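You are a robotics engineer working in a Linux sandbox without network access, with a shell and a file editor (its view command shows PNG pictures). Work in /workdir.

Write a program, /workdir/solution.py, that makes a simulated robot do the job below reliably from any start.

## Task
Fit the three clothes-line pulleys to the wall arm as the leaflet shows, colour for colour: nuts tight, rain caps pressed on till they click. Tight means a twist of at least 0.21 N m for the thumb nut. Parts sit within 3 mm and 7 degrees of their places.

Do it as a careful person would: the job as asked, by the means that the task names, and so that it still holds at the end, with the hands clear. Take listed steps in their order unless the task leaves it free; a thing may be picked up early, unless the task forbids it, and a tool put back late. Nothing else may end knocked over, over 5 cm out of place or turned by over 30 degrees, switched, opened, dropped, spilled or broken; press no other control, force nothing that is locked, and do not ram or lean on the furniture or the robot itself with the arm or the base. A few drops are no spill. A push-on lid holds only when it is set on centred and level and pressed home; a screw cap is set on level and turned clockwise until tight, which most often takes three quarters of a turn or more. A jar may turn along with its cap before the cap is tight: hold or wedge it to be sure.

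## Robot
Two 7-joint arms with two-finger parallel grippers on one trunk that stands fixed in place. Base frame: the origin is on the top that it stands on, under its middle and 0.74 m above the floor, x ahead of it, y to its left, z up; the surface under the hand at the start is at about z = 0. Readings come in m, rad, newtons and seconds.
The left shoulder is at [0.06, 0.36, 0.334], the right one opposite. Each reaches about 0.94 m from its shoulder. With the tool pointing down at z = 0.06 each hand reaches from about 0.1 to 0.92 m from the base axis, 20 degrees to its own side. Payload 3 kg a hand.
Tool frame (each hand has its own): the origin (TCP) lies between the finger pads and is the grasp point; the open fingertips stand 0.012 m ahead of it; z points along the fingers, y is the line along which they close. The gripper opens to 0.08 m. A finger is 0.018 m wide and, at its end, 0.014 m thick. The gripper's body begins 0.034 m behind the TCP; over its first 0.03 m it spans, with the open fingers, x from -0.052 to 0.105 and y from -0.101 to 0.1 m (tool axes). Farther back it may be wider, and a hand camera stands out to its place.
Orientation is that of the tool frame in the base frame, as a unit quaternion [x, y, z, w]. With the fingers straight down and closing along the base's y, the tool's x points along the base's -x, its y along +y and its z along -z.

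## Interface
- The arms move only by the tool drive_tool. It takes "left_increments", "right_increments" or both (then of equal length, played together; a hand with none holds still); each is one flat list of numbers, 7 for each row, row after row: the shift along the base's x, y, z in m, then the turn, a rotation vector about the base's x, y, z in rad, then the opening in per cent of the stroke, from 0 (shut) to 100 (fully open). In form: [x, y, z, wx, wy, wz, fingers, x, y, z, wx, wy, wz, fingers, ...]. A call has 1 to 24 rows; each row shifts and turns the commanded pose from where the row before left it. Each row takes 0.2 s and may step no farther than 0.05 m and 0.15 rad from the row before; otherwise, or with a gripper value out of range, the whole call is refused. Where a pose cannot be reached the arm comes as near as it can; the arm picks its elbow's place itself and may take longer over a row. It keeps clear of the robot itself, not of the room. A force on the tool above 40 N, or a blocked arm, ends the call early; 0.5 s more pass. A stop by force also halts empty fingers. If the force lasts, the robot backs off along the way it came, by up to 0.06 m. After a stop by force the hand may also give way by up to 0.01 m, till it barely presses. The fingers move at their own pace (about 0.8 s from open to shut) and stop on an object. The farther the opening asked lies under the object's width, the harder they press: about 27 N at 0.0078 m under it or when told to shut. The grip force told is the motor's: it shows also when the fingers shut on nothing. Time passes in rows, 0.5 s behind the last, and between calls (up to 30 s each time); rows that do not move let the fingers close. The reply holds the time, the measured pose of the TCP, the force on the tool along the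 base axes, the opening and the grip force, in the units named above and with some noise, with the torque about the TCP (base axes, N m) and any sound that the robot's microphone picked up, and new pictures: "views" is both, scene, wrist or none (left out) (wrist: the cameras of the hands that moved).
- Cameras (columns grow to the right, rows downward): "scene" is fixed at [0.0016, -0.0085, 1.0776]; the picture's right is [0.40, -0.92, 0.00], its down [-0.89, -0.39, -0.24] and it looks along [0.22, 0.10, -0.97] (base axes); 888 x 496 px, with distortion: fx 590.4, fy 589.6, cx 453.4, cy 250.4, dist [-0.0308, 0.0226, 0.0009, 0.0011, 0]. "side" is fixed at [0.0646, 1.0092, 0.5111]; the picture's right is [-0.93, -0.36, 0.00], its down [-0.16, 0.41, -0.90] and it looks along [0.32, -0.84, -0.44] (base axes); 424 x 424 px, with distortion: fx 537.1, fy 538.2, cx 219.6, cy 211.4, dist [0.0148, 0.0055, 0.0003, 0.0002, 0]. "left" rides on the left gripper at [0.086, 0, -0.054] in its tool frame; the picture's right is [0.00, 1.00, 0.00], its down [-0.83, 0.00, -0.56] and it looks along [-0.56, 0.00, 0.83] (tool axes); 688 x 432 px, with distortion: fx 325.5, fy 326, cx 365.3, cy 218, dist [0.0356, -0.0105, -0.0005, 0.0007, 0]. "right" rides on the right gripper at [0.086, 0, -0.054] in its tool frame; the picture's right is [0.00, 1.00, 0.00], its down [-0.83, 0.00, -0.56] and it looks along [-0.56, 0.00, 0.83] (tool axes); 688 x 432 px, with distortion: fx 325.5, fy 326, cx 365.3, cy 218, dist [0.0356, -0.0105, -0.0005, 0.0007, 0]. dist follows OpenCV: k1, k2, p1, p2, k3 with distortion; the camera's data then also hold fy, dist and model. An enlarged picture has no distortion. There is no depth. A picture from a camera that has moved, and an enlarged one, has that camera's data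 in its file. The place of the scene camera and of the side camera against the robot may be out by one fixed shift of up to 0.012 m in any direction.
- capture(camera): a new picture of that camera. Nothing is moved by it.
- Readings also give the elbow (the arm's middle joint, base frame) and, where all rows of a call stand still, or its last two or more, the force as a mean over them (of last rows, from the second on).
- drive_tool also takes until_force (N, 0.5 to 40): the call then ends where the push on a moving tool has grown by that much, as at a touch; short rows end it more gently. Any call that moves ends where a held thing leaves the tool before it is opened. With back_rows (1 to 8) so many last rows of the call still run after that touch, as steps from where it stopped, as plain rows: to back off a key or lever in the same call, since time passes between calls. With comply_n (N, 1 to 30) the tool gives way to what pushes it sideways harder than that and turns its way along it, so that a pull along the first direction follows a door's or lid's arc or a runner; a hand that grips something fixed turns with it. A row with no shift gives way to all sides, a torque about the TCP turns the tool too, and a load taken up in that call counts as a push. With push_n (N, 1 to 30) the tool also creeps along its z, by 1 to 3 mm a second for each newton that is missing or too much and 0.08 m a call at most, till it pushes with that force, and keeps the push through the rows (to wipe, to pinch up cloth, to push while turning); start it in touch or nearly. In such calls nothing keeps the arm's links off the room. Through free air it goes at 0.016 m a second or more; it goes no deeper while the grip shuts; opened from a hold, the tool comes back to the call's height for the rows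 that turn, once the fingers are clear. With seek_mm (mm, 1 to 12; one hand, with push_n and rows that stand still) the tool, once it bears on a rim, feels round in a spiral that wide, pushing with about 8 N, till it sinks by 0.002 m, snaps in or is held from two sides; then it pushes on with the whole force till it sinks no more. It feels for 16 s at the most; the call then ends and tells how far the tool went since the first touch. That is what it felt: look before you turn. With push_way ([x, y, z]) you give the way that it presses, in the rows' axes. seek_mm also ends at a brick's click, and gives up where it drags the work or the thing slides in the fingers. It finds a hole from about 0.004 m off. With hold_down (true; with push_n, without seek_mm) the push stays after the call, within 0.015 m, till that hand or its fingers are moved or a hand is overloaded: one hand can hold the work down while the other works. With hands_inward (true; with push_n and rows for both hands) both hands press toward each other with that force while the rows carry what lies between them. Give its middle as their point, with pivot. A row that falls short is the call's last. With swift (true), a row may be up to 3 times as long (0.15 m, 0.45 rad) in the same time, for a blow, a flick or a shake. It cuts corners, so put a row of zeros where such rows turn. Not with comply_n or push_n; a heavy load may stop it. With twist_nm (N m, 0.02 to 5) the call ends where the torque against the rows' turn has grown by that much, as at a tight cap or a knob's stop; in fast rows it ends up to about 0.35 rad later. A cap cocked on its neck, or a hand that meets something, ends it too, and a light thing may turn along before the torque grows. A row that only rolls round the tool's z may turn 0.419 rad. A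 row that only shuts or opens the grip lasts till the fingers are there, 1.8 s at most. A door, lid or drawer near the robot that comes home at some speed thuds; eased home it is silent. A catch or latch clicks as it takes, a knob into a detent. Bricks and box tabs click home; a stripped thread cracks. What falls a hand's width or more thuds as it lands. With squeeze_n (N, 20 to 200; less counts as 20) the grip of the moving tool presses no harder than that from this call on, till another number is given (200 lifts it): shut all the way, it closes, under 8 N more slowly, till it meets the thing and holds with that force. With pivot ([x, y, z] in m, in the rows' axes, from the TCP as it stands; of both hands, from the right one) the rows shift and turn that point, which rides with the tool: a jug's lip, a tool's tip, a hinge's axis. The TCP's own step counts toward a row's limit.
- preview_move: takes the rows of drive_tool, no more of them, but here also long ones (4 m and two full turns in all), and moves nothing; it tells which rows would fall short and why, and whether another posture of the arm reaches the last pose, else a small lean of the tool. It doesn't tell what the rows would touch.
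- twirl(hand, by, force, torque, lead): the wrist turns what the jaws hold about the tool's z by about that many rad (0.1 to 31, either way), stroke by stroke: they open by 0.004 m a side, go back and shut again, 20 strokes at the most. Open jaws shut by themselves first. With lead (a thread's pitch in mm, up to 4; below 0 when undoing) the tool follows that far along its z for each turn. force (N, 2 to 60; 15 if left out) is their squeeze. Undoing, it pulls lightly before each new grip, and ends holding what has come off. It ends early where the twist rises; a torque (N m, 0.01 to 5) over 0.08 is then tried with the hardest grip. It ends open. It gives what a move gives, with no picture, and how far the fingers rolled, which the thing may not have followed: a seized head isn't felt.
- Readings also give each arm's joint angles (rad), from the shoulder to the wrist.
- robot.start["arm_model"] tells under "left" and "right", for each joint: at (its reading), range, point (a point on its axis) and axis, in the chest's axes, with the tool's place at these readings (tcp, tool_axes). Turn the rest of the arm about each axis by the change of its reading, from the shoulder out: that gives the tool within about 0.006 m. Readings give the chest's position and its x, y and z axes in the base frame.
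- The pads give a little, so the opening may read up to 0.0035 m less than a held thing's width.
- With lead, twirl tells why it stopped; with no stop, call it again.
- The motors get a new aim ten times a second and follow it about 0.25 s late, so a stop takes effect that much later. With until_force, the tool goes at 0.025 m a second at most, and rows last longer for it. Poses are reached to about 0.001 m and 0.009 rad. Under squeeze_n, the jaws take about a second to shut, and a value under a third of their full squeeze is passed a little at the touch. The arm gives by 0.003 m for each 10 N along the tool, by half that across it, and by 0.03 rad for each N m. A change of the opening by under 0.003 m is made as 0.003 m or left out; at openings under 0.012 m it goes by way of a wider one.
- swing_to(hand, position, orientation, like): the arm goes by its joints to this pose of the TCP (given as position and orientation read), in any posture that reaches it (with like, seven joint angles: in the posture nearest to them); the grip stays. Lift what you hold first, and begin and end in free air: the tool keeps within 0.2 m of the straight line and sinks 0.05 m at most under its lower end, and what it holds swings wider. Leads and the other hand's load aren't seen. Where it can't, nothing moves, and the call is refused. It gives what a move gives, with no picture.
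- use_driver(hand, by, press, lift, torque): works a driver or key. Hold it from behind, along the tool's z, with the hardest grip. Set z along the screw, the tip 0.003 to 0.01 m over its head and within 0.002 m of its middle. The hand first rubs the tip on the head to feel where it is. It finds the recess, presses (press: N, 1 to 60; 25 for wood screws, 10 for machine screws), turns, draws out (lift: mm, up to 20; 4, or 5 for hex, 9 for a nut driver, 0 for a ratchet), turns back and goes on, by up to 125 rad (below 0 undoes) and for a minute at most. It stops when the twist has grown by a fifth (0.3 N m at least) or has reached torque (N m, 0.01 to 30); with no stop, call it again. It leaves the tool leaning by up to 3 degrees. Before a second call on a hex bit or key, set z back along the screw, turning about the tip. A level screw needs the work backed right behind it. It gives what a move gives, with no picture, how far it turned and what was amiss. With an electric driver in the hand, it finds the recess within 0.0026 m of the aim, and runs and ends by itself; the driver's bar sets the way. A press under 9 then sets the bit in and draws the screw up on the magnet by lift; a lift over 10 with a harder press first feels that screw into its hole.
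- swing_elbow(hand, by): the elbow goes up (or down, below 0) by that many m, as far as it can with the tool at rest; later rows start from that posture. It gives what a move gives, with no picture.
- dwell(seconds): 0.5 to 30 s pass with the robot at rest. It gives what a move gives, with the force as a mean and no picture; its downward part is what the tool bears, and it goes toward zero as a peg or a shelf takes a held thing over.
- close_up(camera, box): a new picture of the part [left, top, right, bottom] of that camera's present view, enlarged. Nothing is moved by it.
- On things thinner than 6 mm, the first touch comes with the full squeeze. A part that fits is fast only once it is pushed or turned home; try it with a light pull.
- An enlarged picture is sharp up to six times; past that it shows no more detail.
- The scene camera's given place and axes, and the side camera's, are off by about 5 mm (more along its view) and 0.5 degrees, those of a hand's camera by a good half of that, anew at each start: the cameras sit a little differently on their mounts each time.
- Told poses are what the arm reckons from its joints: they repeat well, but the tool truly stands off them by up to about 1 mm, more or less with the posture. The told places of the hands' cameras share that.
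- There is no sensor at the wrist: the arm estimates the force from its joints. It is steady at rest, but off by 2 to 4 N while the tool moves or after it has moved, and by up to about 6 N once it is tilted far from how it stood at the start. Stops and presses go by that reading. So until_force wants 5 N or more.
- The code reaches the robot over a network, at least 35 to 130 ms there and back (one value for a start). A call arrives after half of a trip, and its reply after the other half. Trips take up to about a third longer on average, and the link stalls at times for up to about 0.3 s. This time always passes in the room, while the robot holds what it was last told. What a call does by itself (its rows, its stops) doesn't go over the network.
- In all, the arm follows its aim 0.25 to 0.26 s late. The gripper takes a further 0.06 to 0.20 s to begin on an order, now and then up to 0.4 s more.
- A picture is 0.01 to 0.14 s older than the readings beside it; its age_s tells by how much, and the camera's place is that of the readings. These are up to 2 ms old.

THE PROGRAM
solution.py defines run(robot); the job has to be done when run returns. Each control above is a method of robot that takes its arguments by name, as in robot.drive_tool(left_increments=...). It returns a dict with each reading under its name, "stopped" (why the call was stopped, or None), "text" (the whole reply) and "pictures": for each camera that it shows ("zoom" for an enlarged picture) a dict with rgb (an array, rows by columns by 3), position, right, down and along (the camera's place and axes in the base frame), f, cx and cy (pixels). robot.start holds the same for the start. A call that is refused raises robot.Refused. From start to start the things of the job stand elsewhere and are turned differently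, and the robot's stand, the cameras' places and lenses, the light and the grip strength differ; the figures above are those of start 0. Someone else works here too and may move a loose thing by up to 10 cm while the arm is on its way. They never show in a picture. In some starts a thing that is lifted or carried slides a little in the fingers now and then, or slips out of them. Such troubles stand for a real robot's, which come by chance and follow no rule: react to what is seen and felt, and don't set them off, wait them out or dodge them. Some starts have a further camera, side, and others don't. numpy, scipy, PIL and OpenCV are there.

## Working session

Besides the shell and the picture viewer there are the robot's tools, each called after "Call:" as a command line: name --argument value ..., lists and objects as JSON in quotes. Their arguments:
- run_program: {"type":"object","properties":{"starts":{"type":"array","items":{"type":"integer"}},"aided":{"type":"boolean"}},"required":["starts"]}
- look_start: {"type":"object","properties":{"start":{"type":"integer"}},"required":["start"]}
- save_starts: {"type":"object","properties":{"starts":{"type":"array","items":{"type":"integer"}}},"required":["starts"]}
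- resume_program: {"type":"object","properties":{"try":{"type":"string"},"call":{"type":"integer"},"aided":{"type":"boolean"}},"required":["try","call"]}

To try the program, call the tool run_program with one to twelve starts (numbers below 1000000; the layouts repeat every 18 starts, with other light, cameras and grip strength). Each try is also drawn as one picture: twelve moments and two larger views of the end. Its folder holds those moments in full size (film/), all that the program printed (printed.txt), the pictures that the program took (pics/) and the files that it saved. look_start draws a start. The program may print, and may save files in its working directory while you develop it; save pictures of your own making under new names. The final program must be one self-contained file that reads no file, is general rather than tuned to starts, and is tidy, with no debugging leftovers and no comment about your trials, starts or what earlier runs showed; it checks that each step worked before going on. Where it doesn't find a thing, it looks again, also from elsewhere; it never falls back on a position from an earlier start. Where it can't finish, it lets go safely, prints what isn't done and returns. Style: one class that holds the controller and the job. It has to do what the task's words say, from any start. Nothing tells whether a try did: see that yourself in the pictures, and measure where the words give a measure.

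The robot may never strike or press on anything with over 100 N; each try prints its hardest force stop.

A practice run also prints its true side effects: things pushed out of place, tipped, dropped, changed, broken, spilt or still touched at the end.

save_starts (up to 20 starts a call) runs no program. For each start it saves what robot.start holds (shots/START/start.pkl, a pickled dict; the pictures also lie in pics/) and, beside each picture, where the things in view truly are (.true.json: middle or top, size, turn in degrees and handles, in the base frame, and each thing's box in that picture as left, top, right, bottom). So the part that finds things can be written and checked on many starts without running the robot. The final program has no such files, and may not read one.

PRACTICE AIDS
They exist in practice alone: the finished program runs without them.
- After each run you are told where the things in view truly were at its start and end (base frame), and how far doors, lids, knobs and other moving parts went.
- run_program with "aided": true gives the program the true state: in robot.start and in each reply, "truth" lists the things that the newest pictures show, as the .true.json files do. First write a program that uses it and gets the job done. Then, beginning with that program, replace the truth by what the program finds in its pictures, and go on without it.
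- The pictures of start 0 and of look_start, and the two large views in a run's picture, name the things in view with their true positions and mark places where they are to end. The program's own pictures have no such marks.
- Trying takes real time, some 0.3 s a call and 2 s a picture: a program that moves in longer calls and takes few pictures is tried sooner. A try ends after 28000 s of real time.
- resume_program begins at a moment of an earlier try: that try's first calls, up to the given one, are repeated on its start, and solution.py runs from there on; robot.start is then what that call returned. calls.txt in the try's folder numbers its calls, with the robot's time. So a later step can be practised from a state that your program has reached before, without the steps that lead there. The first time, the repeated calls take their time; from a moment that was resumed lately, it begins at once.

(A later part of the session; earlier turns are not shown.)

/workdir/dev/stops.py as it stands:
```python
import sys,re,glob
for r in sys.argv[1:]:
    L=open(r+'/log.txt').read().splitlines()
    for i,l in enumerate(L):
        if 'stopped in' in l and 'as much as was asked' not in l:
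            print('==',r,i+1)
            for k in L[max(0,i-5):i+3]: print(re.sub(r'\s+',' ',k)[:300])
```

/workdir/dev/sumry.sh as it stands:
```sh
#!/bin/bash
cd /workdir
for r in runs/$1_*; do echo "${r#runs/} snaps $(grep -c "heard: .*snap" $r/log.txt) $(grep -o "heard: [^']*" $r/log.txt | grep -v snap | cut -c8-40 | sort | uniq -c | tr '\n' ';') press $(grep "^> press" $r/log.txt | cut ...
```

Call:
run_program --starts '[20000,20001,20002,20003,20004,20005,20006,20007,20008,20009,20010,20011]'

```text
start 20000: the program ran to its end; ended at 456 s after 233 calls; force stops 0; side effects: none; picture: runs/049_start20000/film.png
truly, at the start (base frame, m): wall arm middle [0.342, 0.167, 0.034], turned -89.0 degrees; axle bush middle [0.251, 0.429, 0.016], turned -93.0 degrees; green pulley middle [0.44, 0.507, 0.013], turned -93.0 degrees; line guard middle [0.225, -0.101, 0.02], turned 5.0 degrees; axle bush middle [0.343, 0.425, 0.016], turned -93.0 degrees; red pulley middle [0.256, 0.516, 0.013], turned -93.0 degrees; line guard middle [0.324, -0.092, 0.02], turned 5.0 degrees; axle bush middle [0.435, 0.42, 0.016], turned -93.0 degrees; blue pulley middle [0.348, 0.512, 0.013], turned -93.0 degrees; line guard middle [0.423, -0.084, 0.02], turned 5.0 degrees; thumb nut middle [0.238, -0.16, 0.011], turned -85.0 degrees; rain cap middle [0.243, -0.214, 0.013], turned -85.0 degrees; thumb nut middle [0.329, -0.152, 0.011], turned -85.0 degrees; rain cap middle [0.334, -0.206, 0.013], turned -85.0 degrees; thumb nut middle [0.421, -0.144, 0.011], turned -85.0 degrees; rain cap middle [0.426, -0.198, 0.013], turned -85.0 degrees
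truly, at the end (base frame, m): wall arm middle [0.342, 0.167, 0.034], turned -89.0 degrees; axle bush middle [0.345, 0.042, 0.026], turned 135.0 degrees; green pulley middle [0.341, 0.243, 0.027], turned -157.0 degrees; line guard middle [0.34, 0.242, 0.025], turned -88.0 degrees; axle bush middle [0.342, 0.142, 0.026], turned 152.0 degrees; red pulley middle [0.343, 0.142, 0.027], turned -175.0 degrees; line guard middle [0.324, -0.092, 0.02], turned 5.0 degrees; axle bush middle [0.341, 0.242, 0.026], turned -155.0 degrees; blue pulley middle [0.346, 0.041, 0.028], turned 165.0 degrees; line guard middle [0.41, -0.104, 0.016], turned 4.0 degrees; thumb nut middle [0.238, -0.16, 0.011], turned -85.0 degrees; rain cap middle [0.243, -0.214, 0.013], turned -85.0 degrees; thumb nut middle [0.329, -0.152, 0.011], turned -85.0 degrees; rain cap middle [0.334, -0.206, 0.013], turned -85.0 degrees; thumb nut middle [0.421, -0.144, 0.011], turned -85.0 degrees; rain cap middle [0.426, -0.198, 0.013], turned -85.0 degrees
Trying again: the line guard is not where it was
Not finished: no line guard can be found and reached
Stud 1 still lacks: thumb nut, rain cap
Stud 2 still lacks: line guard, thumb nut, rain cap
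Stud 3 still lacks: line guard, thumb nut, rain cap

start 20001: the program ran to its end; ended at 944 s after 493 calls; force stops 1, the hardest at 42 N; side effects: none; picture: runs/049_start20001/film.png
truly, at the start (base frame, m): wall arm middle [0.335, 0.17, 0.034], turned -90.0 degrees; axle bush middle [0.253, 0.428, 0.016], turned -90.0 degrees; green pulley middle [0.437, 0.515, 0.013], turned -90.0 degrees; line guard middle [0.236, -0.119, 0.02], turned 2.0 degrees; axle bush middle [0.345, 0.428, 0.016], turned -90.0 degrees; red pulley middle [0.253, 0.515, 0.013], turned -90.0 degrees; line guard middle [0.336, -0.115, 0.02], turned 2.0 degrees; axle bush middle [0.437, 0.428, 0.016], turned -90.0 degrees; blue pulley middle [0.345, 0.515, 0.013], turned -90.0 degrees; line guard middle [0.435, -0.111, 0.02], turned 2.0 degrees; thumb nut middle [0.246, -0.179, 0.011], turned -88.0 degrees; rain cap middle [0.248, -0.233, 0.013], turned -88.0 degrees; thumb nut middle [0.338, -0.175, 0.011], turned -88.0 degrees; rain cap middle [0.34, -0.229, 0.013], turned -88.0 degrees; thumb nut middle [0.43, -0.171, 0.011], turned -88.0 degrees; rain cap middle [0.432, -0.225, 0.013], turned -88.0 degrees
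truly, at the end (base frame, m): wall arm middle [0.334, 0.171, 0.034], turned -90.0 degrees; axle bush middle [0.335, 0.047, 0.026], turned 169.0 degrees; green pulley middle [0.334, 0.247, 0.027], turned -164.0 degrees; line guard middle [0.335, 0.047, 0.025], turned -90.0 degrees; axle bush middle [0.334, 0.147, 0.026], turned 160.0 degrees; red pulley middle [0.335, 0.147, 0.027], turned -138.0 degrees; line guard middle [0.334, 0.147, 0.025], turned -89.0 degrees; axle bush middle [0.334, 0.247, 0.026], turned -119.0 degrees; blue pulley middle [0.335, 0.047, 0.028], turned 169.0 degrees; line guard middle [0.334, 0.247, 0.025], turned -90.0 degrees; thumb nut middle [0.335, 0.046, 0.048], turned -47.0 degrees; rain cap middle [0.335, 0.046, 0.068], turned -99.0 degrees; thumb nut middle [0.334, 0.146, 0.048], turned -48.0 degrees; rain cap middle [0.334, 0.146, 0.068], turned -101.0 degrees; thumb nut middle [0.334, 0.246, 0.048], turned -47.0 degrees; rain cap middle [0.334, 0.246, 0.068], turned -101.0 degrees
All three pulleys are fitted.

start 20002: the program ran to its end; ended at 945 s after 516 calls; force stops 0; side effects: none; picture: runs/049_start20002/film.png
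truly, at the start (base frame, m): wall arm middle [0.342, 0.06, 0.034], turned -89.0 degrees; axle bush middle [0.231, 0.328, 0.016], turned -89.0 degrees; green pulley middle [0.413, 0.419, 0.013], turned -89.0 degrees; line guard middle [0.226, -0.219, 0.02], turned 2.0 degrees; axle bush middle [0.323, 0.33, 0.016], turned -89.0 degrees; red pulley middle [0.229, 0.415, 0.013], turned -89.0 degrees; line guard middle [0.325, -0.215, 0.02], turned 2.0 degrees; axle bush middle [0.415, 0.333, 0.016], turned -89.0 degrees; blue pulley middle [0.321, 0.417, 0.013], turned -89.0 degrees; line guard middle [0.424, -0.211, 0.02], turned 2.0 degrees; thumb nut middle [0.235, -0.278, 0.011], turned -88.0 degrees; rain cap middle [0.238, -0.332, 0.013], turned -88.0 degrees; thumb nut middle [0.327, -0.275, 0.011], turned -88.0 degrees; rain cap middle [0.33, -0.329, 0.013], turned -88.0 degrees; thumb nut middle [0.419, -0.271, 0.011], turned -88.0 degrees; rain cap middle [0.421, -0.325, 0.013], turned -88.0 degrees
truly, at the end (base frame, m): wall arm middle [0.342, 0.057, 0.034], turned -89.0 degrees; axle bush middle [0.344, -0.068, 0.026], turned -119.0 degrees; green pulley middle [0.34, 0.132, 0.027], turned -170.0 degrees; line guard middle [0.345, -0.068, 0.025], turned -89.0 degrees; axle bush middle [0.342, 0.032, 0.026], turned 164.0 degrees; red pulley middle [0.343, 0.032, 0.027], turned -136.0 degrees; line guard middle [0.342, 0.033, 0.025], turned -89.0 degrees; axle bush middle [0.34, 0.133, 0.026], turned -154.0 degrees; blue pulley middle [0.345, -0.068, 0.027], turned -175.0 degrees; line guard middle [0.34, 0.133, 0.025], turned -90.0 degrees; thumb nut middle [0.344, -0.068, 0.048], turned -81.0 degrees; rain cap middle [0.344, -0.068, 0.068],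 turned -102.0 degrees; thumb nut middle [0.342, 0.032, 0.048], turned -38.0 degrees; rain cap middle [0.342, 0.032, 0.068], turned 35.0 degrees; thumb nut middle [0.34, 0.132, 0.048], turned -18.0 degrees; rain cap middle [0.34, 0.132, 0.068], turned 33.0 degrees
Trying again: stopped in row 6 (left hand): the held thing left the tool; the commanded pose is now the measured one
All three pulleys are fitted.

start 20003: the program ran to its end; ended at 998 s after 546 calls; force stops 0; side effects: none; picture: runs/049_start20003/film.png
truly, at the start (base frame, m): wall arm middle [0.286, 0.189, 0.034], turned -90.0 degrees; axle bush middle [0.207, 0.429, 0.016], turned -89.0 degrees; green pulley middle [0.39, 0.519, 0.013], turned -89.0 degrees; line guard middle [0.187, -0.077, 0.02], turned -11.0 degrees; axle bush middle [0.299, 0.431, 0.016], turned -89.0 degrees; red pulley middle [0.206, 0.516, 0.013], turned -89.0 degrees; line guard middle [0.284, -0.096, 0.02], turned -11.0 degrees; axle bush middle [0.391, 0.432, 0.016], turned -89.0 degrees; blue pulley middle [0.298, 0.518, 0.013], turned -89.0 degrees; line guard middle [0.382, -0.116, 0.02], turned -11.0 degrees; thumb nut middle [0.182, -0.137, 0.011], turned -101.0 degrees; rain cap middle [0.172, -0.19, 0.013], turned -101.0 degrees; thumb nut middle [0.272, -0.155, 0.011], turned -101.0 degrees; rain cap middle [0.262, -0.208, 0.013], turned -101.0 degrees; thumb nut middle [0.363, -0.173, 0.011], turned -101.0 degrees; rain cap middle [0.352, -0.226, 0.013], turned -101.0 degrees
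truly, at the end (base frame, m): wall arm middle [0.286, 0.187, 0.034], turned -90.0 degrees; axle bush middle [0.286, 0.061, 0.026], turned 143.0 degrees; green pulley middle [0.287, 0.262, 0.027], turned 170.0 degrees; line guard middle [0.285, 0.062, 0.025], turned -90.0 degrees; axle bush middle [0.286, 0.162, 0.026], turned 154.0 degrees; red pulley middle [0.286, 0.163, 0.027], turned 154.0 degrees; line guard middle [0.287, 0.162, 0.025], turned -90.0 degrees; axle bush middle [0.286, 0.262, 0.026], turned -136.0 degrees; blue pulley middle [0.286, 0.061, 0.027], turned 162.0 degrees; line guard middle [0.286, 0.262, 0.025], turned -91.0 degrees; thumb nut middle [0.286, 0.062, 0.048], turned -78.0 degrees; rain cap middle [0.286, 0.062, 0.068], turned -100.0 degrees; thumb nut middle [0.286, 0.162, 0.048], turned -79.0 degrees; rain cap middle [0.286, 0.162, 0.068], turned -71.0 degrees; thumb nut middle [0.287, 0.262, 0.048], turned -55.0 degrees; rain cap middle [0.287, 0.262, 0.068], turned -84.0 degrees
Trying again: stopped in row 7 (left hand): the held thing left the tool; the commanded pose is now the measured one
All three pulleys are fitted.

start 20004: the program ran to its end; ended at 969 s after 527 calls; force stops 1, the hardest at 43 N; side effects: none; picture: runs/049_start20004/film.png
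truly, at the start (base frame, m): wall arm middle [0.335, 0.17, 0.034], turned -90.0 degrees; axle bush middle [0.231, 0.429, 0.016], turned -94.0 degrees; green pulley middle [0.421, 0.502, 0.013], turned -94.0 degrees; line guard middle [0.247, -0.099, 0.02], turned -1.0 degrees; axle bush middle [0.323, 0.422, 0.016], turned -94.0 degrees; red pulley middle [0.238, 0.516, 0.013], turned -94.0 degrees; line guard middle [0.346, -0.1, 0.02], turned -1.0 degrees; axle bush middle [0.415, 0.415, 0.016], turned -94.0 degrees; blue pulley middle [0.329, 0.509, 0.013], turned -94.0 degrees; line guard middle [0.446, -0.101, 0.02], turned -1.0 degrees; thumb nut middle [0.254, -0.159, 0.011], turned -91.0 degrees; rain cap middle [0.253, -0.213, 0.013], turned -91.0 degrees; thumb nut middle [0.346, -0.16, 0.011], turned -91.0 degrees; rain cap middle [0.345, -0.214, 0.013], turned -91.0 degrees; thumb nut middle [0.438, -0.161, 0.011], turned -91.0 degrees; rain cap middle [0.437, -0.215, 0.013], turned -91.0 degrees
truly, at the end (base frame, m): wall arm middle [0.333, 0.169, 0.034], turned -90.0 degrees; axle bush middle [0.332, 0.044, 0.026], turned 166.0 degrees; green pulley middle [0.334, 0.244, 0.027], turned -149.0 degrees; line guard middle [0.332, 0.045, 0.025], turned -91.0 degrees; axle bush middle [0.332, 0.144, 0.026], turned 165.0 degrees; red pulley middle [0.333, 0.143, 0.027], turned 172.0 degrees; line guard middle [0.333, 0.145, 0.025], turned -91.0 degrees; axle bush middle [0.333, 0.243, 0.026], turned -149.0 degrees; blue pulley middle [0.332, 0.044, 0.027], turned 154.0 degrees; line guard middle [0.333, 0.244, 0.025], turned -91.0 degrees; thumb nut middle [0.332, 0.044, 0.048], turned -47.0 degrees; rain cap middle [0.332, 0.044, 0.068], turned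 -75.0 degrees; thumb nut middle [0.333, 0.144, 0.048], turned -47.0 degrees; rain cap middle [0.333, 0.144, 0.068], turned -105.0 degrees; thumb nut middle [0.333, 0.244, 0.048], turned -48.0 degrees; rain cap middle [0.333, 0.244, 0.068], turned -92.0 degrees
Trying again: the axle bush is not between the fingers
Trying again: stopped in row 4 (left hand): the held thing left the tool; the commanded pose is now the measured one
Trying again: the thumb nut is not where it was
All three pulleys are fitted.

start 20005: the program ran to its end; ended at 939 s after 499 calls; force stops 0; side effects: none; picture: runs/049_start20005/film.png
truly, at the start (base frame, m): wall arm middle [0.285, 0.17, 0.034], turned -90.0 degrees; axle bush middle [0.197, 0.426, 0.016], turned -89.0 degrees; green pulley middle [0.379, 0.515, 0.013], turned -89.0 degrees; line guard middle [0.186, -0.096, 0.02], turned -1.0 degrees; axle bush middle [0.289, 0.427, 0.016], turned -89.0 degrees; red pulley middle [0.195, 0.513, 0.013], turned -89.0 degrees; line guard middle [0.285, -0.098, 0.02], turned -1.0 degrees; axle bush middle [0.381, 0.428, 0.016], turned -89.0 degrees; blue pulley middle [0.287, 0.514, 0.013], turned -89.0 degrees; line guard middle [0.384, -0.1, 0.02], turned -1.0 degrees; thumb nut middle [0.192, -0.156, 0.011], turned -91.0 degrees; rain cap middle [0.191, -0.21, 0.013], turned -91.0 degrees; thumb nut middle [0.284, -0.158, 0.011], turned -91.0 degrees; rain cap middle [0.283, -0.212, 0.013], turned -91.0 degrees; thumb nut middle [0.376, -0.16, 0.011], turned -91.0 degrees; rain cap middle [0.375, -0.214, 0.013], turned -91.0 degrees
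truly, at the end (base frame, m): wall arm middle [0.285, 0.17, 0.034], turned -90.0 degrees; axle bush middle [0.286, 0.245, 0.026], turned 156.0 degrees; green pulley middle [0.286, 0.245, 0.027], turned -162.0 degrees; line guard middle [0.284, 0.045, 0.025], turned -90.0 degrees; axle bush middle [0.285, 0.145, 0.026], turned 103.0 degrees; red pulley middle [0.285, 0.145, 0.027], turned 158.0 degrees; line guard middle [0.285, 0.145, 0.025], turned -90.0 degrees; axle bush middle [0.284, 0.045, 0.026], turned 131.0 degrees; blue pulley middle [0.285, 0.045, 0.027], turned 170.0 degrees; line guard middle [0.285, 0.245, 0.025], turned -91.0 degrees; thumb nut middle [0.284, 0.045, 0.048], turned -82.0 degrees; rain cap middle [0.284, 0.045, 0.068], turned -106.0 degrees; thumb nut middle [0.285, 0.145, 0.048], turned -81.0 degrees; rain cap middle [0.285, 0.145, 0.068], turned -107.0 degrees; thumb nut middle [0.286, 0.245, 0.048], turned -51.0 degrees; rain cap middle [0.286, 0.245, 0.068], turned -74.0 degrees
Trying again: the axle bush is not where it was
All three pulleys are fitted.

start 20006: the program ran to its end; ended at 914 s after 481 calls; force stops 1, the hardest at 40 N; side effects: none; picture: runs/049_start20006/film.png
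truly, at the start (base frame, m): wall arm middle [0.34, 0.106, 0.034], turned -89.0 degrees; axle bush middle [0.239, 0.382, 0.016], turned -93.0 degrees; green pulley middle [0.427, 0.459, 0.013], turned -93.0 degrees; line guard middle [0.244, -0.149, 0.02], turned 2.0 degrees; axle bush middle [0.33, 0.377, 0.016], turned -93.0 degrees; red pulley middle [0.243, 0.469, 0.013], turned -93.0 degrees; line guard middle [0.343, -0.146, 0.02], turned 2.0 degrees; axle bush middle [0.422, 0.372, 0.016], turned -93.0 degrees; blue pulley middle [0.335, 0.464, 0.013], turned -93.0 degrees; line guard middle [0.442, -0.142, 0.02], turned 2.0 degrees; thumb nut middle [0.253, -0.209, 0.011], turned -88.0 degrees; rain cap middle [0.255, -0.263, 0.013], turned -88.0 degrees; thumb nut middle [0.345, -0.206, 0.011], turned -88.0 degrees; rain cap middle [0.347, -0.26, 0.013], turned -88.0 degrees; thumb nut middle [0.437, -0.203, 0.011], turned -88.0 degrees; rain cap middle [0.439, -0.257, 0.013], turned -88.0 degrees
truly, at the end (base frame, m): wall arm middle [0.339, 0.106, 0.034], turned -89.0 degrees; axle bush middle [0.34, -0.019, 0.026], turned 157.0 degrees; green pulley middle [0.338, 0.18, 0.027], turned -163.0 degrees; line guard middle [0.34, -0.018, 0.025], turned -90.0 degrees; axle bush middle [0.339, 0.081, 0.026], turned 163.0 degrees; red pulley middle [0.34, 0.08, 0.027], turned 178.0 degrees; line guard middle [0.339, 0.082, 0.025], turned -90.0 degrees; axle bush middle [0.338, 0.181, 0.026], turned -163.0 degrees; blue pulley middle [0.34, -0.02, 0.027], turned 172.0 degrees; line guard middle [0.338, 0.181, 0.025], turned -90.0 degrees; thumb nut middle [0.34, -0.019, 0.048], turned -48.0 degrees; rain cap middle [0.34, -0.019, 0.068], turned -99.0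 degrees; thumb nut middle [0.339, 0.081, 0.048], turned -48.0 degrees; rain cap middle [0.339, 0.081, 0.068], turned -102.0 degrees; thumb nut middle [0.338, 0.181, 0.048], turned -48.0 degrees; rain cap middle [0.338, 0.181, 0.068], turned -101.0 degrees
All three pulleys are fitted.

start 20007: the program ran to its end; ended at 956 s after 509 calls; force stops 0; side effects: none; picture: runs/049_start20007/film.png
truly, at the start (base frame, m): wall arm middle [0.335, 0.17, 0.034], turned -90.0 degrees; axle bush middle [0.245, 0.413, 0.016], turned -85.0 degrees; green pulley middle [0.421, 0.515, 0.013], turned -85.0 degrees; line guard middle [0.231, -0.114, 0.02], turned 5.0 degrees; axle bush middle [0.337, 0.421, 0.016], turned -85.0 degrees; red pulley middle [0.238, 0.5, 0.013], turned -85.0 degrees; line guard middle [0.33, -0.106, 0.02], turned 5.0 degrees; axle bush middle [0.429, 0.429, 0.016], turned -85.0 degrees; blue pulley middle [0.33, 0.508, 0.013], turned -85.0 degrees; line guard middle [0.429, -0.097, 0.02], turned 5.0 degrees; thumb nut middle [0.243, -0.173, 0.011], turned -85.0 degrees; rain cap middle [0.248, -0.227, 0.013], turned -85.0 degrees; thumb nut middle [0.335, -0.165, 0.011], turned -85.0 degrees; rain cap middle [0.34, -0.219, 0.013], turned -85.0 degrees; thumb nut middle [0.426, -0.157, 0.011], turned -85.0 degrees; rain cap middle [0.431, -0.211, 0.013], turned -85.0 degrees
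truly, at the end (base frame, m): wall arm middle [0.332, 0.167, 0.034], turned -92.0 degrees; axle bush middle [0.329, 0.042, 0.026], turned 157.0 degrees; green pulley middle [0.335, 0.243, 0.028], turned 155.0 degrees; line guard middle [0.329, 0.042, 0.025], turned -92.0 degrees; axle bush middle [0.331, 0.142, 0.026], turned 142.0 degrees; red pulley middle [0.331, 0.142, 0.027], turned 157.0 degrees; line guard middle [0.332, 0.142, 0.025], turned -92.0 degrees; axle bush middle [0.334, 0.242, 0.026], turned -115.0 degrees; blue pulley middle [0.329, 0.042, 0.027], turned 155.0 degrees; line guard middle [0.334, 0.242, 0.025], turned -92.0 degrees; thumb nut middle [0.329, 0.042, 0.048], turned -57.0 degrees; rain cap middle [0.329, 0.042, 0.068], turned -102.0 degrees; thumb nut middle [0.331, 0.142, 0.048], turned -56.0 degrees; rain cap middle [0.331, 0.142, 0.068], turned -102.0 degrees; thumb nut middle [0.334, 0.242, 0.048], turned -58.0 degrees; rain cap middle [0.334, 0.242, 0.068], turned -101.0 degrees
Trying again: the pulley is not where it was
All three pulleys are fitted.

start 20008: the program ran to its end; ended at 973 s after 507 calls; force stops 0; side effects: none; picture: runs/049_start20008/film.png
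truly, at the start (base frame, m): wall arm middle [0.291, 0.081, 0.034], turned -90.0 degrees; axle bush middle [0.2, 0.33, 0.016], turned -90.0 degrees; green pulley middle [0.385, 0.417, 0.013], turned -90.0 degrees; line guard middle [0.198, -0.186, 0.02], turned -8.0 degrees; axle bush middle [0.292, 0.33, 0.016], turned -90.0 degrees; red pulley middle [0.201, 0.417, 0.013], turned -90.0 degrees; line guard middle [0.297, -0.2, 0.02], turned -8.0 degrees; axle bush middle [0.384, 0.33, 0.016], turned -90.0 degrees; blue pulley middle [0.293, 0.417, 0.013], turned -90.0 degrees; line guard middle [0.395, -0.213, 0.02], turned -8.0 degrees; thumb nut middle [0.198, -0.247, 0.011], turned -98.0 degrees; rain cap middle [0.19, -0.3, 0.013], turned -98.0 degrees; thumb nut middle [0.289, -0.259, 0.011], turned -98.0 degrees; rain cap middle [0.281, -0.313, 0.013], turned -98.0 degrees; thumb nut middle [0.38, -0.272, 0.011], turned -98.0 degrees; rain cap middle [0.373, -0.325, 0.013], turned -98.0 degrees
truly, at the end (base frame, m): wall arm middle [0.293, 0.081, 0.034], turned -89.0 degrees; axle bush middle [0.296, -0.044, 0.026], turned 177.0 degrees; green pulley middle [0.292, 0.156, 0.027], turned -170.0 degrees; line guard middle [0.296, -0.044, 0.025], turned -89.0 degrees; axle bush middle [0.294, 0.056, 0.026], turned 166.0 degrees; red pulley middle [0.294, 0.056, 0.027], turned -105.0 degrees; line guard middle [0.294, 0.056, 0.025], turned -89.0 degrees; axle bush middle [0.292, 0.156, 0.026], turned -158.0 degrees; blue pulley middle [0.296, -0.045, 0.027], turned -177.0 degrees; line guard middle [0.291, 0.156, 0.025], turned -89.0 degrees; thumb nut middle [0.296, -0.044, 0.048], turned -99.0 degrees; rain cap middle [0.296, -0.044, 0.068], turned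 -84.0 degrees; thumb nut middle [0.294, 0.056, 0.048], turned -44.0 degrees; rain cap middle [0.294, 0.056, 0.068], turned -98.0 degrees; thumb nut middle [0.292, 0.156, 0.048], turned -47.0 degrees; rain cap middle [0.292, 0.156, 0.068], turned -97.0 degrees
Trying again: the axle bush is not where it was
All three pulleys are fitted.

start 20009: the program ran to its end; ended at 950 s after 491 calls; force stops 0; side effects: none; picture: runs/049_start20009/film.png
truly, at the start (base frame, m): wall arm middle [0.285, 0.17, 0.034], turned -90.0 degrees; axle bush middle [0.211, 0.417, 0.016], turned -90.0 degrees; green pulley middle [0.395, 0.503, 0.013], turned -90.0 degrees; line guard middle [0.158, -0.115, 0.02], turned 0.0 degrees; axle bush middle [0.303, 0.416, 0.016], turned -90.0 degrees; red pulley middle [0.211, 0.504, 0.013], turned -90.0 degrees; line guard middle [0.258, -0.116, 0.02], turned 0.0 degrees; axle bush middle [0.395, 0.416, 0.016], turned -90.0 degrees; blue pulley middle [0.303, 0.503, 0.013], turned -90.0 degrees; line guard middle [0.357, -0.117, 0.02], turned 0.0 degrees; thumb nut middle [0.165, -0.176, 0.011], turned -90.0 degrees; rain cap middle [0.165, -0.23, 0.013], turned -90.0 degrees; thumb nut middle [0.257, -0.176, 0.011], turned -90.0 degrees; rain cap middle [0.257, -0.23, 0.013], turned -90.0 degrees; thumb nut middle [0.349, -0.177, 0.011], turned -90.0 degrees; rain cap middle [0.349, -0.231, 0.013], turned -90.0 degrees
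truly, at the end (base frame, m): wall arm middle [0.279, 0.173, 0.034], turned -91.0 degrees; axle bush middle [0.277, 0.048, 0.026], turned 146.0 degrees; green pulley middle [0.281, 0.248, 0.027], turned -176.0 degrees; line guard middle [0.277, 0.049, 0.025], turned -92.0 degrees; axle bush middle [0.279, 0.149, 0.026], turned 148.0 degrees; red pulley middle [0.279, 0.149, 0.027], turned 167.0 degrees; line guard middle [0.279, 0.149, 0.025], turned -92.0 degrees; axle bush middle [0.281, 0.248, 0.026], turned -154.0 degrees; blue pulley middle [0.277, 0.048, 0.027], turned 166.0 degrees; line guard middle [0.281, 0.248, 0.025], turned -92.0 degrees; thumb nut middle [0.276, 0.048, 0.048], turned -81.0 degrees; rain cap middle [0.276, 0.048, 0.068], turned -106.0 degrees; thumb nut middle [0.279, 0.148, 0.048], turned -50.0 degrees; rain cap middle [0.279, 0.148, 0.068], turned -76.0 degrees; thumb nut middle [0.281, 0.248, 0.048], turned -51.0 degrees; rain cap middle [0.281, 0.248, 0.068], turned -77.0 degrees
All three pulleys are fitted.

start 20010: the program ran to its end; ended at 920 s after 491 calls; force stops 0; side effects: none; picture: runs/049_start20010/film.png
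truly, at the start (base frame, m): wall arm middle [0.343, 0.187, 0.034], turned -91.0 degrees; axle bush middle [0.253, 0.428, 0.016], turned -90.0 degrees; green pulley middle [0.437, 0.515, 0.013], turned -90.0 degrees; line guard middle [0.221, -0.079, 0.02], turned 2.0 degrees; axle bush middle [0.345, 0.428, 0.016], turned -90.0 degrees; red pulley middle [0.253, 0.515, 0.013], turned -90.0 degrees; line guard middle [0.321, -0.075, 0.02], turned 2.0 degrees; axle bush middle [0.437, 0.428, 0.016], turned -90.0 degrees; blue pulley middle [0.345, 0.515, 0.013], turned -90.0 degrees; line guard middle [0.42, -0.072, 0.02], turned 2.0 degrees; thumb nut middle [0.231, -0.138, 0.011], turned -88.0 degrees; rain cap middle [0.233, -0.192, 0.013], turned -88.0 degrees; thumb nut middle [0.323, -0.135, 0.011], turned -88.0 degrees; rain cap middle [0.325, -0.189, 0.013], turned -88.0 degrees; thumb nut middle [0.415, -0.132, 0.011], turned -88.0 degrees; rain cap middle [0.417, -0.186, 0.013], turned -88.0 degrees
truly, at the end (base frame, m): wall arm middle [0.344, 0.187, 0.034], turned -91.0 degrees; axle bush middle [0.341, 0.062, 0.026], turned 157.0 degrees; green pulley middle [0.346, 0.262, 0.027], turned -169.0 degrees; line guard middle [0.342, 0.062, 0.025], turned -91.0 degrees; axle bush middle [0.343, 0.162, 0.026], turned 165.0 degrees; red pulley middle [0.344, 0.162, 0.027], turned -175.0 degrees; line guard middle [0.344, 0.162, 0.025], turned -92.0 degrees; axle bush middle [0.346, 0.262, 0.026], turned -125.0 degrees; blue pulley middle [0.342, 0.062, 0.027], turned 160.0 degrees; line guard middle [0.345, 0.262, 0.025], turned -92.0 degrees; thumb nut middle [0.342, 0.062, 0.048], turned -78.0 degrees; rain cap middle [0.342, 0.062, 0.068], turned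 -72.0 degrees; thumb nut middle [0.343, 0.162, 0.048], turned -48.0 degrees; rain cap middle [0.343, 0.162, 0.068], turned -103.0 degrees; thumb nut middle [0.345, 0.262, 0.048], turned -46.0 degrees; rain cap middle [0.345, 0.262, 0.068], turned -93.0 degrees
All three pulleys are fitted.

start 20011: the program ran to its end; ended at 989 s after 567 calls; force stops 0; side effects: none; picture: runs/049_start20011/film.png
truly, at the start (base frame, m): wall arm middle [0.289, 0.106, 0.034], turned -91.0 degrees; axle bush middle [0.193, 0.352, 0.016], turned -83.0 degrees; green pulley middle [0.365, 0.461, 0.013], turned -83.0 degrees; line guard middle [0.192, -0.136, 0.02], turned -3.0 degrees; axle bush middle [0.284, 0.363, 0.016], turned -83.0 degrees; red pulley middle [0.182, 0.439, 0.013], turned -83.0 degrees; line guard middle [0.291, -0.141, 0.02], turned -3.0 degrees; axle bush middle [0.375, 0.375, 0.016], turned -83.0 degrees; blue pulley middle [0.273, 0.45, 0.013], turned -83.0 degrees; line guard middle [0.39, -0.146, 0.02], turned -3.0 degrees; thumb nut middle [0.196, -0.196, 0.011], turned -93.0 degrees; rain cap middle [0.194, -0.25, 0.013], turned -93.0 degrees; thumb nut middle [0.288, -0.201, 0.011], turned -93.0 degrees; rain cap middle [0.286, -0.255, 0.013], turned -93.0 degrees; thumb nut middle [0.38, -0.205, 0.011], turned -93.0 degrees; rain cap middle [0.377, -0.259, 0.013], turned -93.0 degrees
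truly, at the end (base frame, m): wall arm middle [0.288, 0.104, 0.034], turned -92.0 degrees; axle bush middle [0.285, -0.021, 0.026], turned -114.0 degrees; green pulley middle [0.29, 0.18, 0.027], turned 178.0 degrees; line guard middle [0.285, -0.02, 0.025], turned -92.0 degrees; axle bush middle [0.287, 0.08, 0.026], turned 176.0 degrees; red pulley middle [0.287, 0.08, 0.027], turned -108.0 degrees; line guard middle [0.287, 0.079, 0.025], turned -92.0 degrees; axle bush middle [0.29, 0.179, 0.026], turned -163.0 degrees; blue pulley middle [0.285, -0.021, 0.027], turned 168.0 degrees; line guard middle [0.29, 0.179, 0.025], turned -92.0 degrees; thumb nut middle [0.284, -0.021, 0.048], turned -80.0 degrees; rain cap middle [0.284, -0.021, 0.068], turned -96.0 degrees; thumb nut middle [0.287, 0.079, 0.048], turned -47.0 degrees; rain cap middle [0.287, 0.079, 0.068], turned -78.0 degrees; thumb nut middle [0.29, 0.179, 0.048], turned -46.0 degrees; rain cap middle [0.29, 0.179, 0.068], turned -50.0 degrees
Trying again: the rain cap is not where it was
All three pulleys are fitted.
```

```bash
cd /workdir; dev/sumry.sh 049; python3 dev/stops.py runs/049_start20001 runs/049_start20004 runs/049_start20006 | cut -c1-250; grep -n "" runs/049_start20000/log.txt | sed -n '/#20[0-9] /,$p' | cut -c1-480 | grep -v "close_up\|capture" | head -60
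```

```text
049_start20000 snaps 0  press ppppp again 0 lineups 7 screw 0 seek 0 tw 
049_start20001 snaps 3  press pppp again 0 lineups 15 screw 3 seek 1 tw 0.45 0.56 0.30 
049_start20002 snaps 3  press pppr again 0 lineups 16 screw 3 seek 0 tw 0.40 0.42 0.39 
049_start20003 snaps 3  press pppr again 0 lineups 16 screw 3 seek 0 tw 0.40 0.00 0.28 0.55 0.53 
049_start20004 snaps 3  press pppr again 0 lineups 16 screw 3 seek 0 tw 0.45 0.42 0.39 
049_start20005 snaps 3  press pppr again 0 lineups 15 screw 3 seek 0 tw 0.45 0.49 0.44 
049_start20006 snaps 3  press ppp again 0 lineups 15 screw 3 seek 0 tw 0.49 0.45 0.39 
049_start20007 snaps 3  press ppppr again 0 lineups 15 screw 3 seek 1 tw 0.50 0.60 0.56 
049_start20008 snaps 3  press pp again 0 lineups 15 screw 3 seek 1 tw 0.00 0.50 0.44 0.57 
049_start20009 snaps 3  press pppr again 0 lineups 15 screw 3 seek 1 tw 0.47 0.41 0.53 
049_start20010 snaps 3  press pppr again 0 lineups 15 screw 3 seek 0 tw 0.58 0.43 0.58 
049_start20011 snaps 3  press pppr again 0 lineups 15 screw 3 seek 0 tw 0.00 0.46 0.00 0.63 0.00 0.00 0.47 
== runs/049_start20001 861
< line_up [ 336.7 47. 14.2 74.6 -127.7 24. ]
> thread_on (right, rain cap, [ 336.7 47. 14.2 74.6 -127.7 24. ]) [2681/73]
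 #483 t908 r n2 d[ -0.2 0.3 -17.3] w0.00 g0 -> [337.3 46.7 85.7] F [-0.8, 0.9, 0.5] Tz 0.54 gap 14.9 24.9 
 #484 t910 r n10 d[ 0. 0. -8.] w0.00 g0 {'until_force': 7} -> [337.1 46.8 82.5] F [1.6, -0.5, 1.6] Tz 0.23 gap 14.9 24.8 stopped in row 7 (right hand): the force on the tool changed by as much as was asked; the commanded pose now l 
 #485 t928 r n2 d[0. 0. 0.] w0.00 g0 {'push_n': 8, 'seek_mm': 3, 'push_way': [0, 0, -1]} -> [335.7 47.8 76.3] F [0.7, -8.3, 11.6] Tz 0.52 gap 14.9 24.6 
 #486 t932 r n18 d[ 0. 0. -16.8] w0.00 g0 {'until_force': 28} -> [336.9 50.4 70.1] F [-0.2, 0.5, 1.3] Tz 0.28 gap 14.9 24.4 stopped in row 18 (right hand): the force on the tool passed its limit at 42 N (the readings are from after th ['heard: snap']
< thread_on True
> let_go (right) [2847/73]
== runs/049_start20004 113
 #57 capture P25 
 locate measure_arm [334.9 144.9 -0.8 -0. -0. -89.8] share 0.91 L22
< line_up [ 336. 143.4 21.2 -75.9 -132.2 -20.4]
> thread_on (left, axle bush, [ 336. 143.4 21.2 -75.9 -132.2 -20.4]) [240/22]
 #58 t92 l n2 d[ 0.2 0.1 -15.3] w0.00 g0 -> [335.7 143.7 92.3] F [-0.9, 0.3, -2.3] Tz -0.05 gap 14.0 28.5 
 #59 t95 l n9 d[ 0. 0. -8.] w0.00 g0 {'until_force': 7} -> [336. 143.2 84.7] F [-2.5, -3.0, 0.2] Tz -0.14 gap 0.0 0.0 stopped in row 9 (left hand): the held thing left the tool; the commanded pose is now the measured one 
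 #60 t96 l n22 d[ 0. 0. -51.] w0.00 g0 {'until_force': 9} -> [336.7 142.4 82.1] F [-1.7, -1.6, 0.9] Tz -0.11 gap 0.0 0.2 stopped in row 4 (left hand): the force on the tool changed by as much as was asked; the commanded pose now li 
> withdraw () [250/22]
== runs/049_start20004 245
 #119 t199 l n2 d[ 0.2 -0.7 -15. ] w0.00 g88 -> [421.3 502.5 44.6] F [-0.1, -2.0, 1.5] Tz 0.09 gap 70.0 0.0 
 #120 t202 l n8 d[ 0. 0. -25.] w0.00 g88 {'until_force': 8} -> [421.4 502.3 19.8] F [-0.6, -1.0, -0.9] Tz 0.15 gap 70.0 0.1 
 #121 t203 l n2 d[0. 0. 0.] w0.00 g0 {'squeeze_n': 30} -> [421.3 502.3 19.7] F [-0.5, -1.0, -1.0] Tz 0.14 gap 56.0 27.0 
> put (left, 0) [511/38]
> line_up (left, 0) [511/38]
 #122 t204 l n17 d[ -86.6 -258.2 82.3] w-1.31 g0 -> [421. 502.2 100. ] F [0.3, -0.3, -0.8] Tz -0.12 gap 36.0 0.1 stopped in row 4 (left hand): the held thing left the tool; the commanded pose is now the measured one 
> withdraw () [515/38]
 #123 t205 l n2 d[ 0. 0. 15.] w0.00 g0 -> [421. 502. 115.1] F [-1.0, -0.9, 0.2] Tz 0.08 gap 0.8 0.2 
== runs/049_start20004 314
 #155 t266 r n24 d[ 110.2 565. -156.4] w1.51 g30 -> [512. 17.9 173.1] F [-0.9, 1.1, -0.5] Tz 0.13 gap 23.5 0.1 
 #156 t269 r n10 d[-177.6 226.9 -58.6] w0.56 g30 -> [335.1 245. 114.9] F [-0.4, -0.1, -0.2] Tz -0.01 gap 23.5 0.0 
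 #157 t272 r n14 d[ 0. 0. -50.9] w0.00 g30 {'until_force': 15} -> [334.3 245.3 63.7] F [-0.9, 2.1, -1.1] Tz 0.05 gap 23.5 0.0 
 #158 t277 r n24 d[ 0. 0. -20.1] w0.00 g30 {'until_force': 30} -> [335.3 247.3 54.1] F [-3.0, -3.4, 18.0] Tz 0.19 gap 23.8 0.5 
 #159 t278 r n2 d[0. 0. 1.] w0.00 g30 -> [335.3 247.2 54.1] F [-3.3, -1.5, 15.9] Tz 0.18 gap 23.8 0.0 
 #160 t282 r n24 d[ -0.4 -2.4 -25.1] w0.00 g30 {'until_force': 30} -> [335.4 247.1 48.5] F [-0.2, -0.7, 0.3] Tz 0.02 gap 23.5 0.0 stopped in row 18 (right hand): the force on the tool passed its limit at 43 N (the readings are from after th 
 #161 t284 r n5 d[ 0. 0. 66.5] w0.00 g30 -> [334.8 247.1 114.3] F [-0.2, 1.6, -2.1] Tz 0.0 gap 23.5 0.1 
< press True
== runs/049_start20006 316
> press (pulley, 1, 0.0318) [689/34]
 #154 t270 l n7 d[-1.3 2.4 0. ] w0.24 g30 -> [340.3 82.4 115.9] F [-1.2, 0.9, -1.0] Tz 0.1 gap 24.2 0.2 
 #155 t274 l n14 d[ 0. 0. -51.2] w0.00 g30 {'until_force': 15} -> [340.5 82.1 64.3] F [-0.1, 0.6, 1.0] Tz 0.02 gap 24.2 0.0 
 #156 t280 l n24 d[ 0. 0. -19.8] w0.00 g30 {'until_force': 30} -> [341.5 81.7 49.1] F [0.1, 4.0, 13.9] Tz 0.03 gap 24.2 0.3 
 #157 t281 l n2 d[0.4 0.3 6.1] w-0.00 g30 -> [340.9 82.6 50.4] F [-1.3, 2.0, 1.2] Tz -0.07 gap 24.2 0.1 
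 #158 t284 l n24 d[ -0.4 -0.3 -20.1] w0.00 g30 {'until_force': 30} -> [341.4 82.3 48.3] F [1.0, 0.3, 0.5] Tz 0.03 gap 24.2 0.2 stopped in row 15 (left hand): the force on the tool passed its limit at 40 N (the readings are from after the 
 #159 t286 l n5 d[ 0. 0. 66.7] w0.00 g30 -> [341.1 82.3 114.6] F [-0.6, -0.1, 0.5] Tz 0.07 gap 24.2 0.2 
< press True
396:   #200 t366 r n2 d[0. 0. 0.] w0.00 g0 {'squeeze_n': 30} -> [ 223.9 -101.6   34. ] F [0.2, 1.0, 1.1] Tz -0.08 gap 69.8 29.5  
397:> put (right, 0) [933/49]
398:> line_up (right, 0) [933/49]
399:   #201 t370 r n19 d[116.3 342.5  82.3] w-1.64 g0  -> [340.3 241.3 116.3] F [-2.0, 1.2, -0.3] Tz 0.02 gap 69.8 29.4  
401:> measure_held (., right, line guard, [ -4.7  -0.   30.1 122.  122.   10.7]) [946/49]
402:     locate look_for [341.  241.1  85.3  -0.6   0.   91.5] share 0.80 L62
403:< measure_held [ -6.1  -0.1  30.4 121.8 122.2  11.3]
405:     locate measure_arm [344.  142.1  -1.2   0.   -0.  -88.4] share 0.65 L63
406:< line_up [ 340.9  242.    29.5    2.7 -169.7   -0.2]
407:> thread_on (right, line guard, [ 340.9  242.    29.5    2.7 -169.7   -0.2]) [948/50]
408:   #204 t372 r n2 d[ -0.2   0.  -15.9] w0.00 g0  -> [340.2 241.5 100.2] F [-1.3, 1.3, -1.1] Tz 0.01 gap 69.8 29.6  
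409:   #205 t374 r n9 d[  0.   0. -29.] w0.00 g0 {'until_force': 9} -> [340.1 241.3  71.9] F [-0.9, 2.3, -1.5] Tz 0.16 gap 69.8 29.7  
410:   #206 t376 r n9 d[ 0.  0. -8.] w0.00 g0 {'until_force': 7} -> [340.3 241.2  63.6] F [-2.2, 1.8, -0.4] Tz 0.05 gap 69.8 28.9  
411:   #207 t379 r n12 d[  0.    0.  -26.8] w0.00 g0 {'until_force': 9} -> [340.3 241.3  38.6] F [-1.4, 0.8, 3.4] Tz 0.04 gap 69.8 29.3  
412:< thread_on True
413:> let_go (right) [973/50]
414:   #208 t381 r n2 d[0. 0. 0.] w0.00 g100  -> [340.5 241.3  36.5] F [-1.2, 1.0, 1.2] Tz 0.03 gap 79.7 0.1  
415:   #209 t382 r n5 d[ 0.  0. 78.] w0.00 g100  -> [339.8 241.2 115. ] F [-1.9, 0.4, -0.9] Tz -0.01 gap 79.7 0.0  
416:> make_fast (line guard, 0) [979/50]
417:> see_on_stud (right, line guard, 0) [979/50]
418:   #210 t383 r n2 d[0. 0. 0.] w0.00 g100  -> [340.  241.2 114.8] F [-1.9, 0.5, -1.0] Tz 0.0 gap 79.7 0.1  
421:     locate measure_arm [344.2 142.1  -1.4   0.    0.  -88.4] share 0.60 L64
422:     locate see_on_stud [341.6 241.7   7.5   0.8  -0.2 -87.9] share 0.90 L65
423:< see_on_stud [0.3 0.2 9.  0.6 0.4 0.5]
424:< make_fast True
425:> fit_parts (8) [983/51]
426:> choose (line guard, (., ., ., ., ., .), (1, 2)) [983/51]
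427:> search_for (line guard, (1, 2)) [984/52]
428:> scan (right, 0.3200, -0.1700) [984/52]
429:   #213 t389 r n16 d[  20.2 -412.   187.1] w-0.03 g100  -> [ 359.6 -171.   302. ] F [-1.6, -0.1, -0.6] Tz 0.0 gap 79.7 0.1  
432:  loose [('guard', '', 325, -93, 0, ''), ('nut', '', 330, -153, 0, ''), ('nut', '', 238, -162, 0, ''), ('nut', '', 422, -145, 0, ''), ('cap', '', 335, -207, 0, ''), ('cap', '', 426, -199, 0, ''), ('cap', '', 243, -215, 0, ''), ('guard', '', 410, -98, 90, '?')]
433:> choose (line guard, (., ., ., ., ., .), (1, 2)) [1007/61]
434:> scan (right, 0.3200, -0.3300) [1008/61]
435:   #216 t400 r n6 d[  -0. -160.    0.] w0.00 g100  -> [ 359.9 -331.2  301.5] F [-2.4, 1.1, 0.6] Tz 0.1 gap 79.7 0.1  
438:  loose [('guard', '', 325, -93, 0, ''), ('nut', '', 330, -153, 0, ''), ('nut', '', 238, -162, 0, ''), ('nut', '', 422, -145, 0, ''), ('guard', '', 410, -98, 90, '?'), ('cap', '', 334, -207, 0, ''), ('cap', '', 426, -199, 0, ''), ('cap', '', 243, -216, 0, '')]
439:> choose (line guard, (., ., ., ., ., .), (1, 2)) [1032/68]
440:> scan (right, 0.3200, 0.0000) [1032/69]
441:   #219 t411 r n13 d[  0. 330.   0.] w0.00 g100  -> [360.3  -0.7 301.8] F [-3.0, 0.9, -0.8] Tz 0.14 gap 79.7 0.0  
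444:  loose [('nut', '', 330, -153, 0, ''), ('nut', '', 238, -162, 0, ''), ('nut', '', 422, -145, 0, ''), ('cap', '', 334, -207, 0, ''), ('cap', '', 426, -199, 0, ''), ('cap', '', 243, -216, 0, ''), ('guard', '', 325, -93, 0, ''), ('guard', '', 411, -99, 90, '?')]
445:> choose (line guard, (., ., ., ., ., .), (1, 2)) [1058/77]
446:> scan (left, 0.3200, 0.3300) [1058/77]
447:   #222 t424 r n20 d[  41.2 -547.    27.9] w-0.50 g100  -> [ 401.1 -548.5  329.9] F [-0.6, 2.2, 0.2] Tz 0.25 gap 79.7 0.0  
448:   #223 t426 l n9 d[ -41.2 -217.   -27.9] w-0.50 g100  -> [360.5 329.7 302.1] F [-2.1, -2.7, -0.9] Tz -0.17 gap 79.7 0.1  
451:  loose [('nut', '', 330, -153, 0, ''), ('nut', '', 238, -162, 0, ''), ('nut', '', 422, -145, 0, ''), ('cap', '', 334, -207, 0, ''), ('cap', '', 426, -199, 0, ''), ('cap', '', 243, -216, 0, ''), ('guard', '', 325, -93, 0, ''), ('guard', '', 411, -99, 90, '?')]
452:> choose (line guard, (., ., ., ., ., .), (1, 2)) [1083/83]
453:> scan (left, 0.3200, 0.1200) [1083/84]
454:   #226 t435 l n8 d[   0. -210.    0.] w0.00 g100  -> [360.6 120.2 301.3] F [-1.1, -3.3, -1.1] Tz -0.19 gap 79.7 0.0  
457:  loose [('nut', '', 330, -153, 0, ''), ('nut', '', 238, -162, 0, ''), ('nut', '', 422, -145, 0, ''), ('cap', '', 334, -207, 0, ''), ('cap', '', 426, -199, 0, ''), ('cap', '', 243, -216, 0, ''), ('guard', '', 325, -93, 0, ''), ('guard', '', 411, -99, 90, '?')]
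458:> choose (line guard, (., ., ., ., ., .), (1, 2)) [1103/90]
459:> scan (left, 0.3200, 0.5200) [1103/91]
460:   #229 t446 l n14 d[  0. 400.   0.] w0.00 g100  -> [360.6 520.5 301.5] F [-2.6, -4.4, -0.7] Tz -0.44 gap 79.7 0.1  
463:  loose [('nut', '', 330, -153, 0, ''), ('nut', '', 238, -162, 0, ''), ('nut', '', 422, -145, 0, ''), ('cap', '', 334, -207, 0, ''), ('cap', '', 426, -199, 0, ''), ('cap', '', 243, -216, 0, ''), ('guard', '', 325, -93, 0, ''), ('guard', '', 411, -99, 90, '?')]
464:> choose (line guard, (., ., ., ., ., .), (1, 2)) [1123/97]
465:> withdraw () [1123/98]
466:> let_go (left) [1123/98]
467:   #232 t454 l n2 d[0. 0. 0.] w0.00 g100  -> [360.7 520.3 301.5] F [-2.6, -4.5, -0.8] Tz -0.45 gap 79.7 0.1  
468:> untwist (left) [1130/98]
469:   #233 t456 l n7 d[41.2 27.  27.9] w0.50 g100  -> [402.1 547.3 330.1] F [-1.8, -2.6, -1.3] Tz -0.33 gap 79.7 0.0  
```

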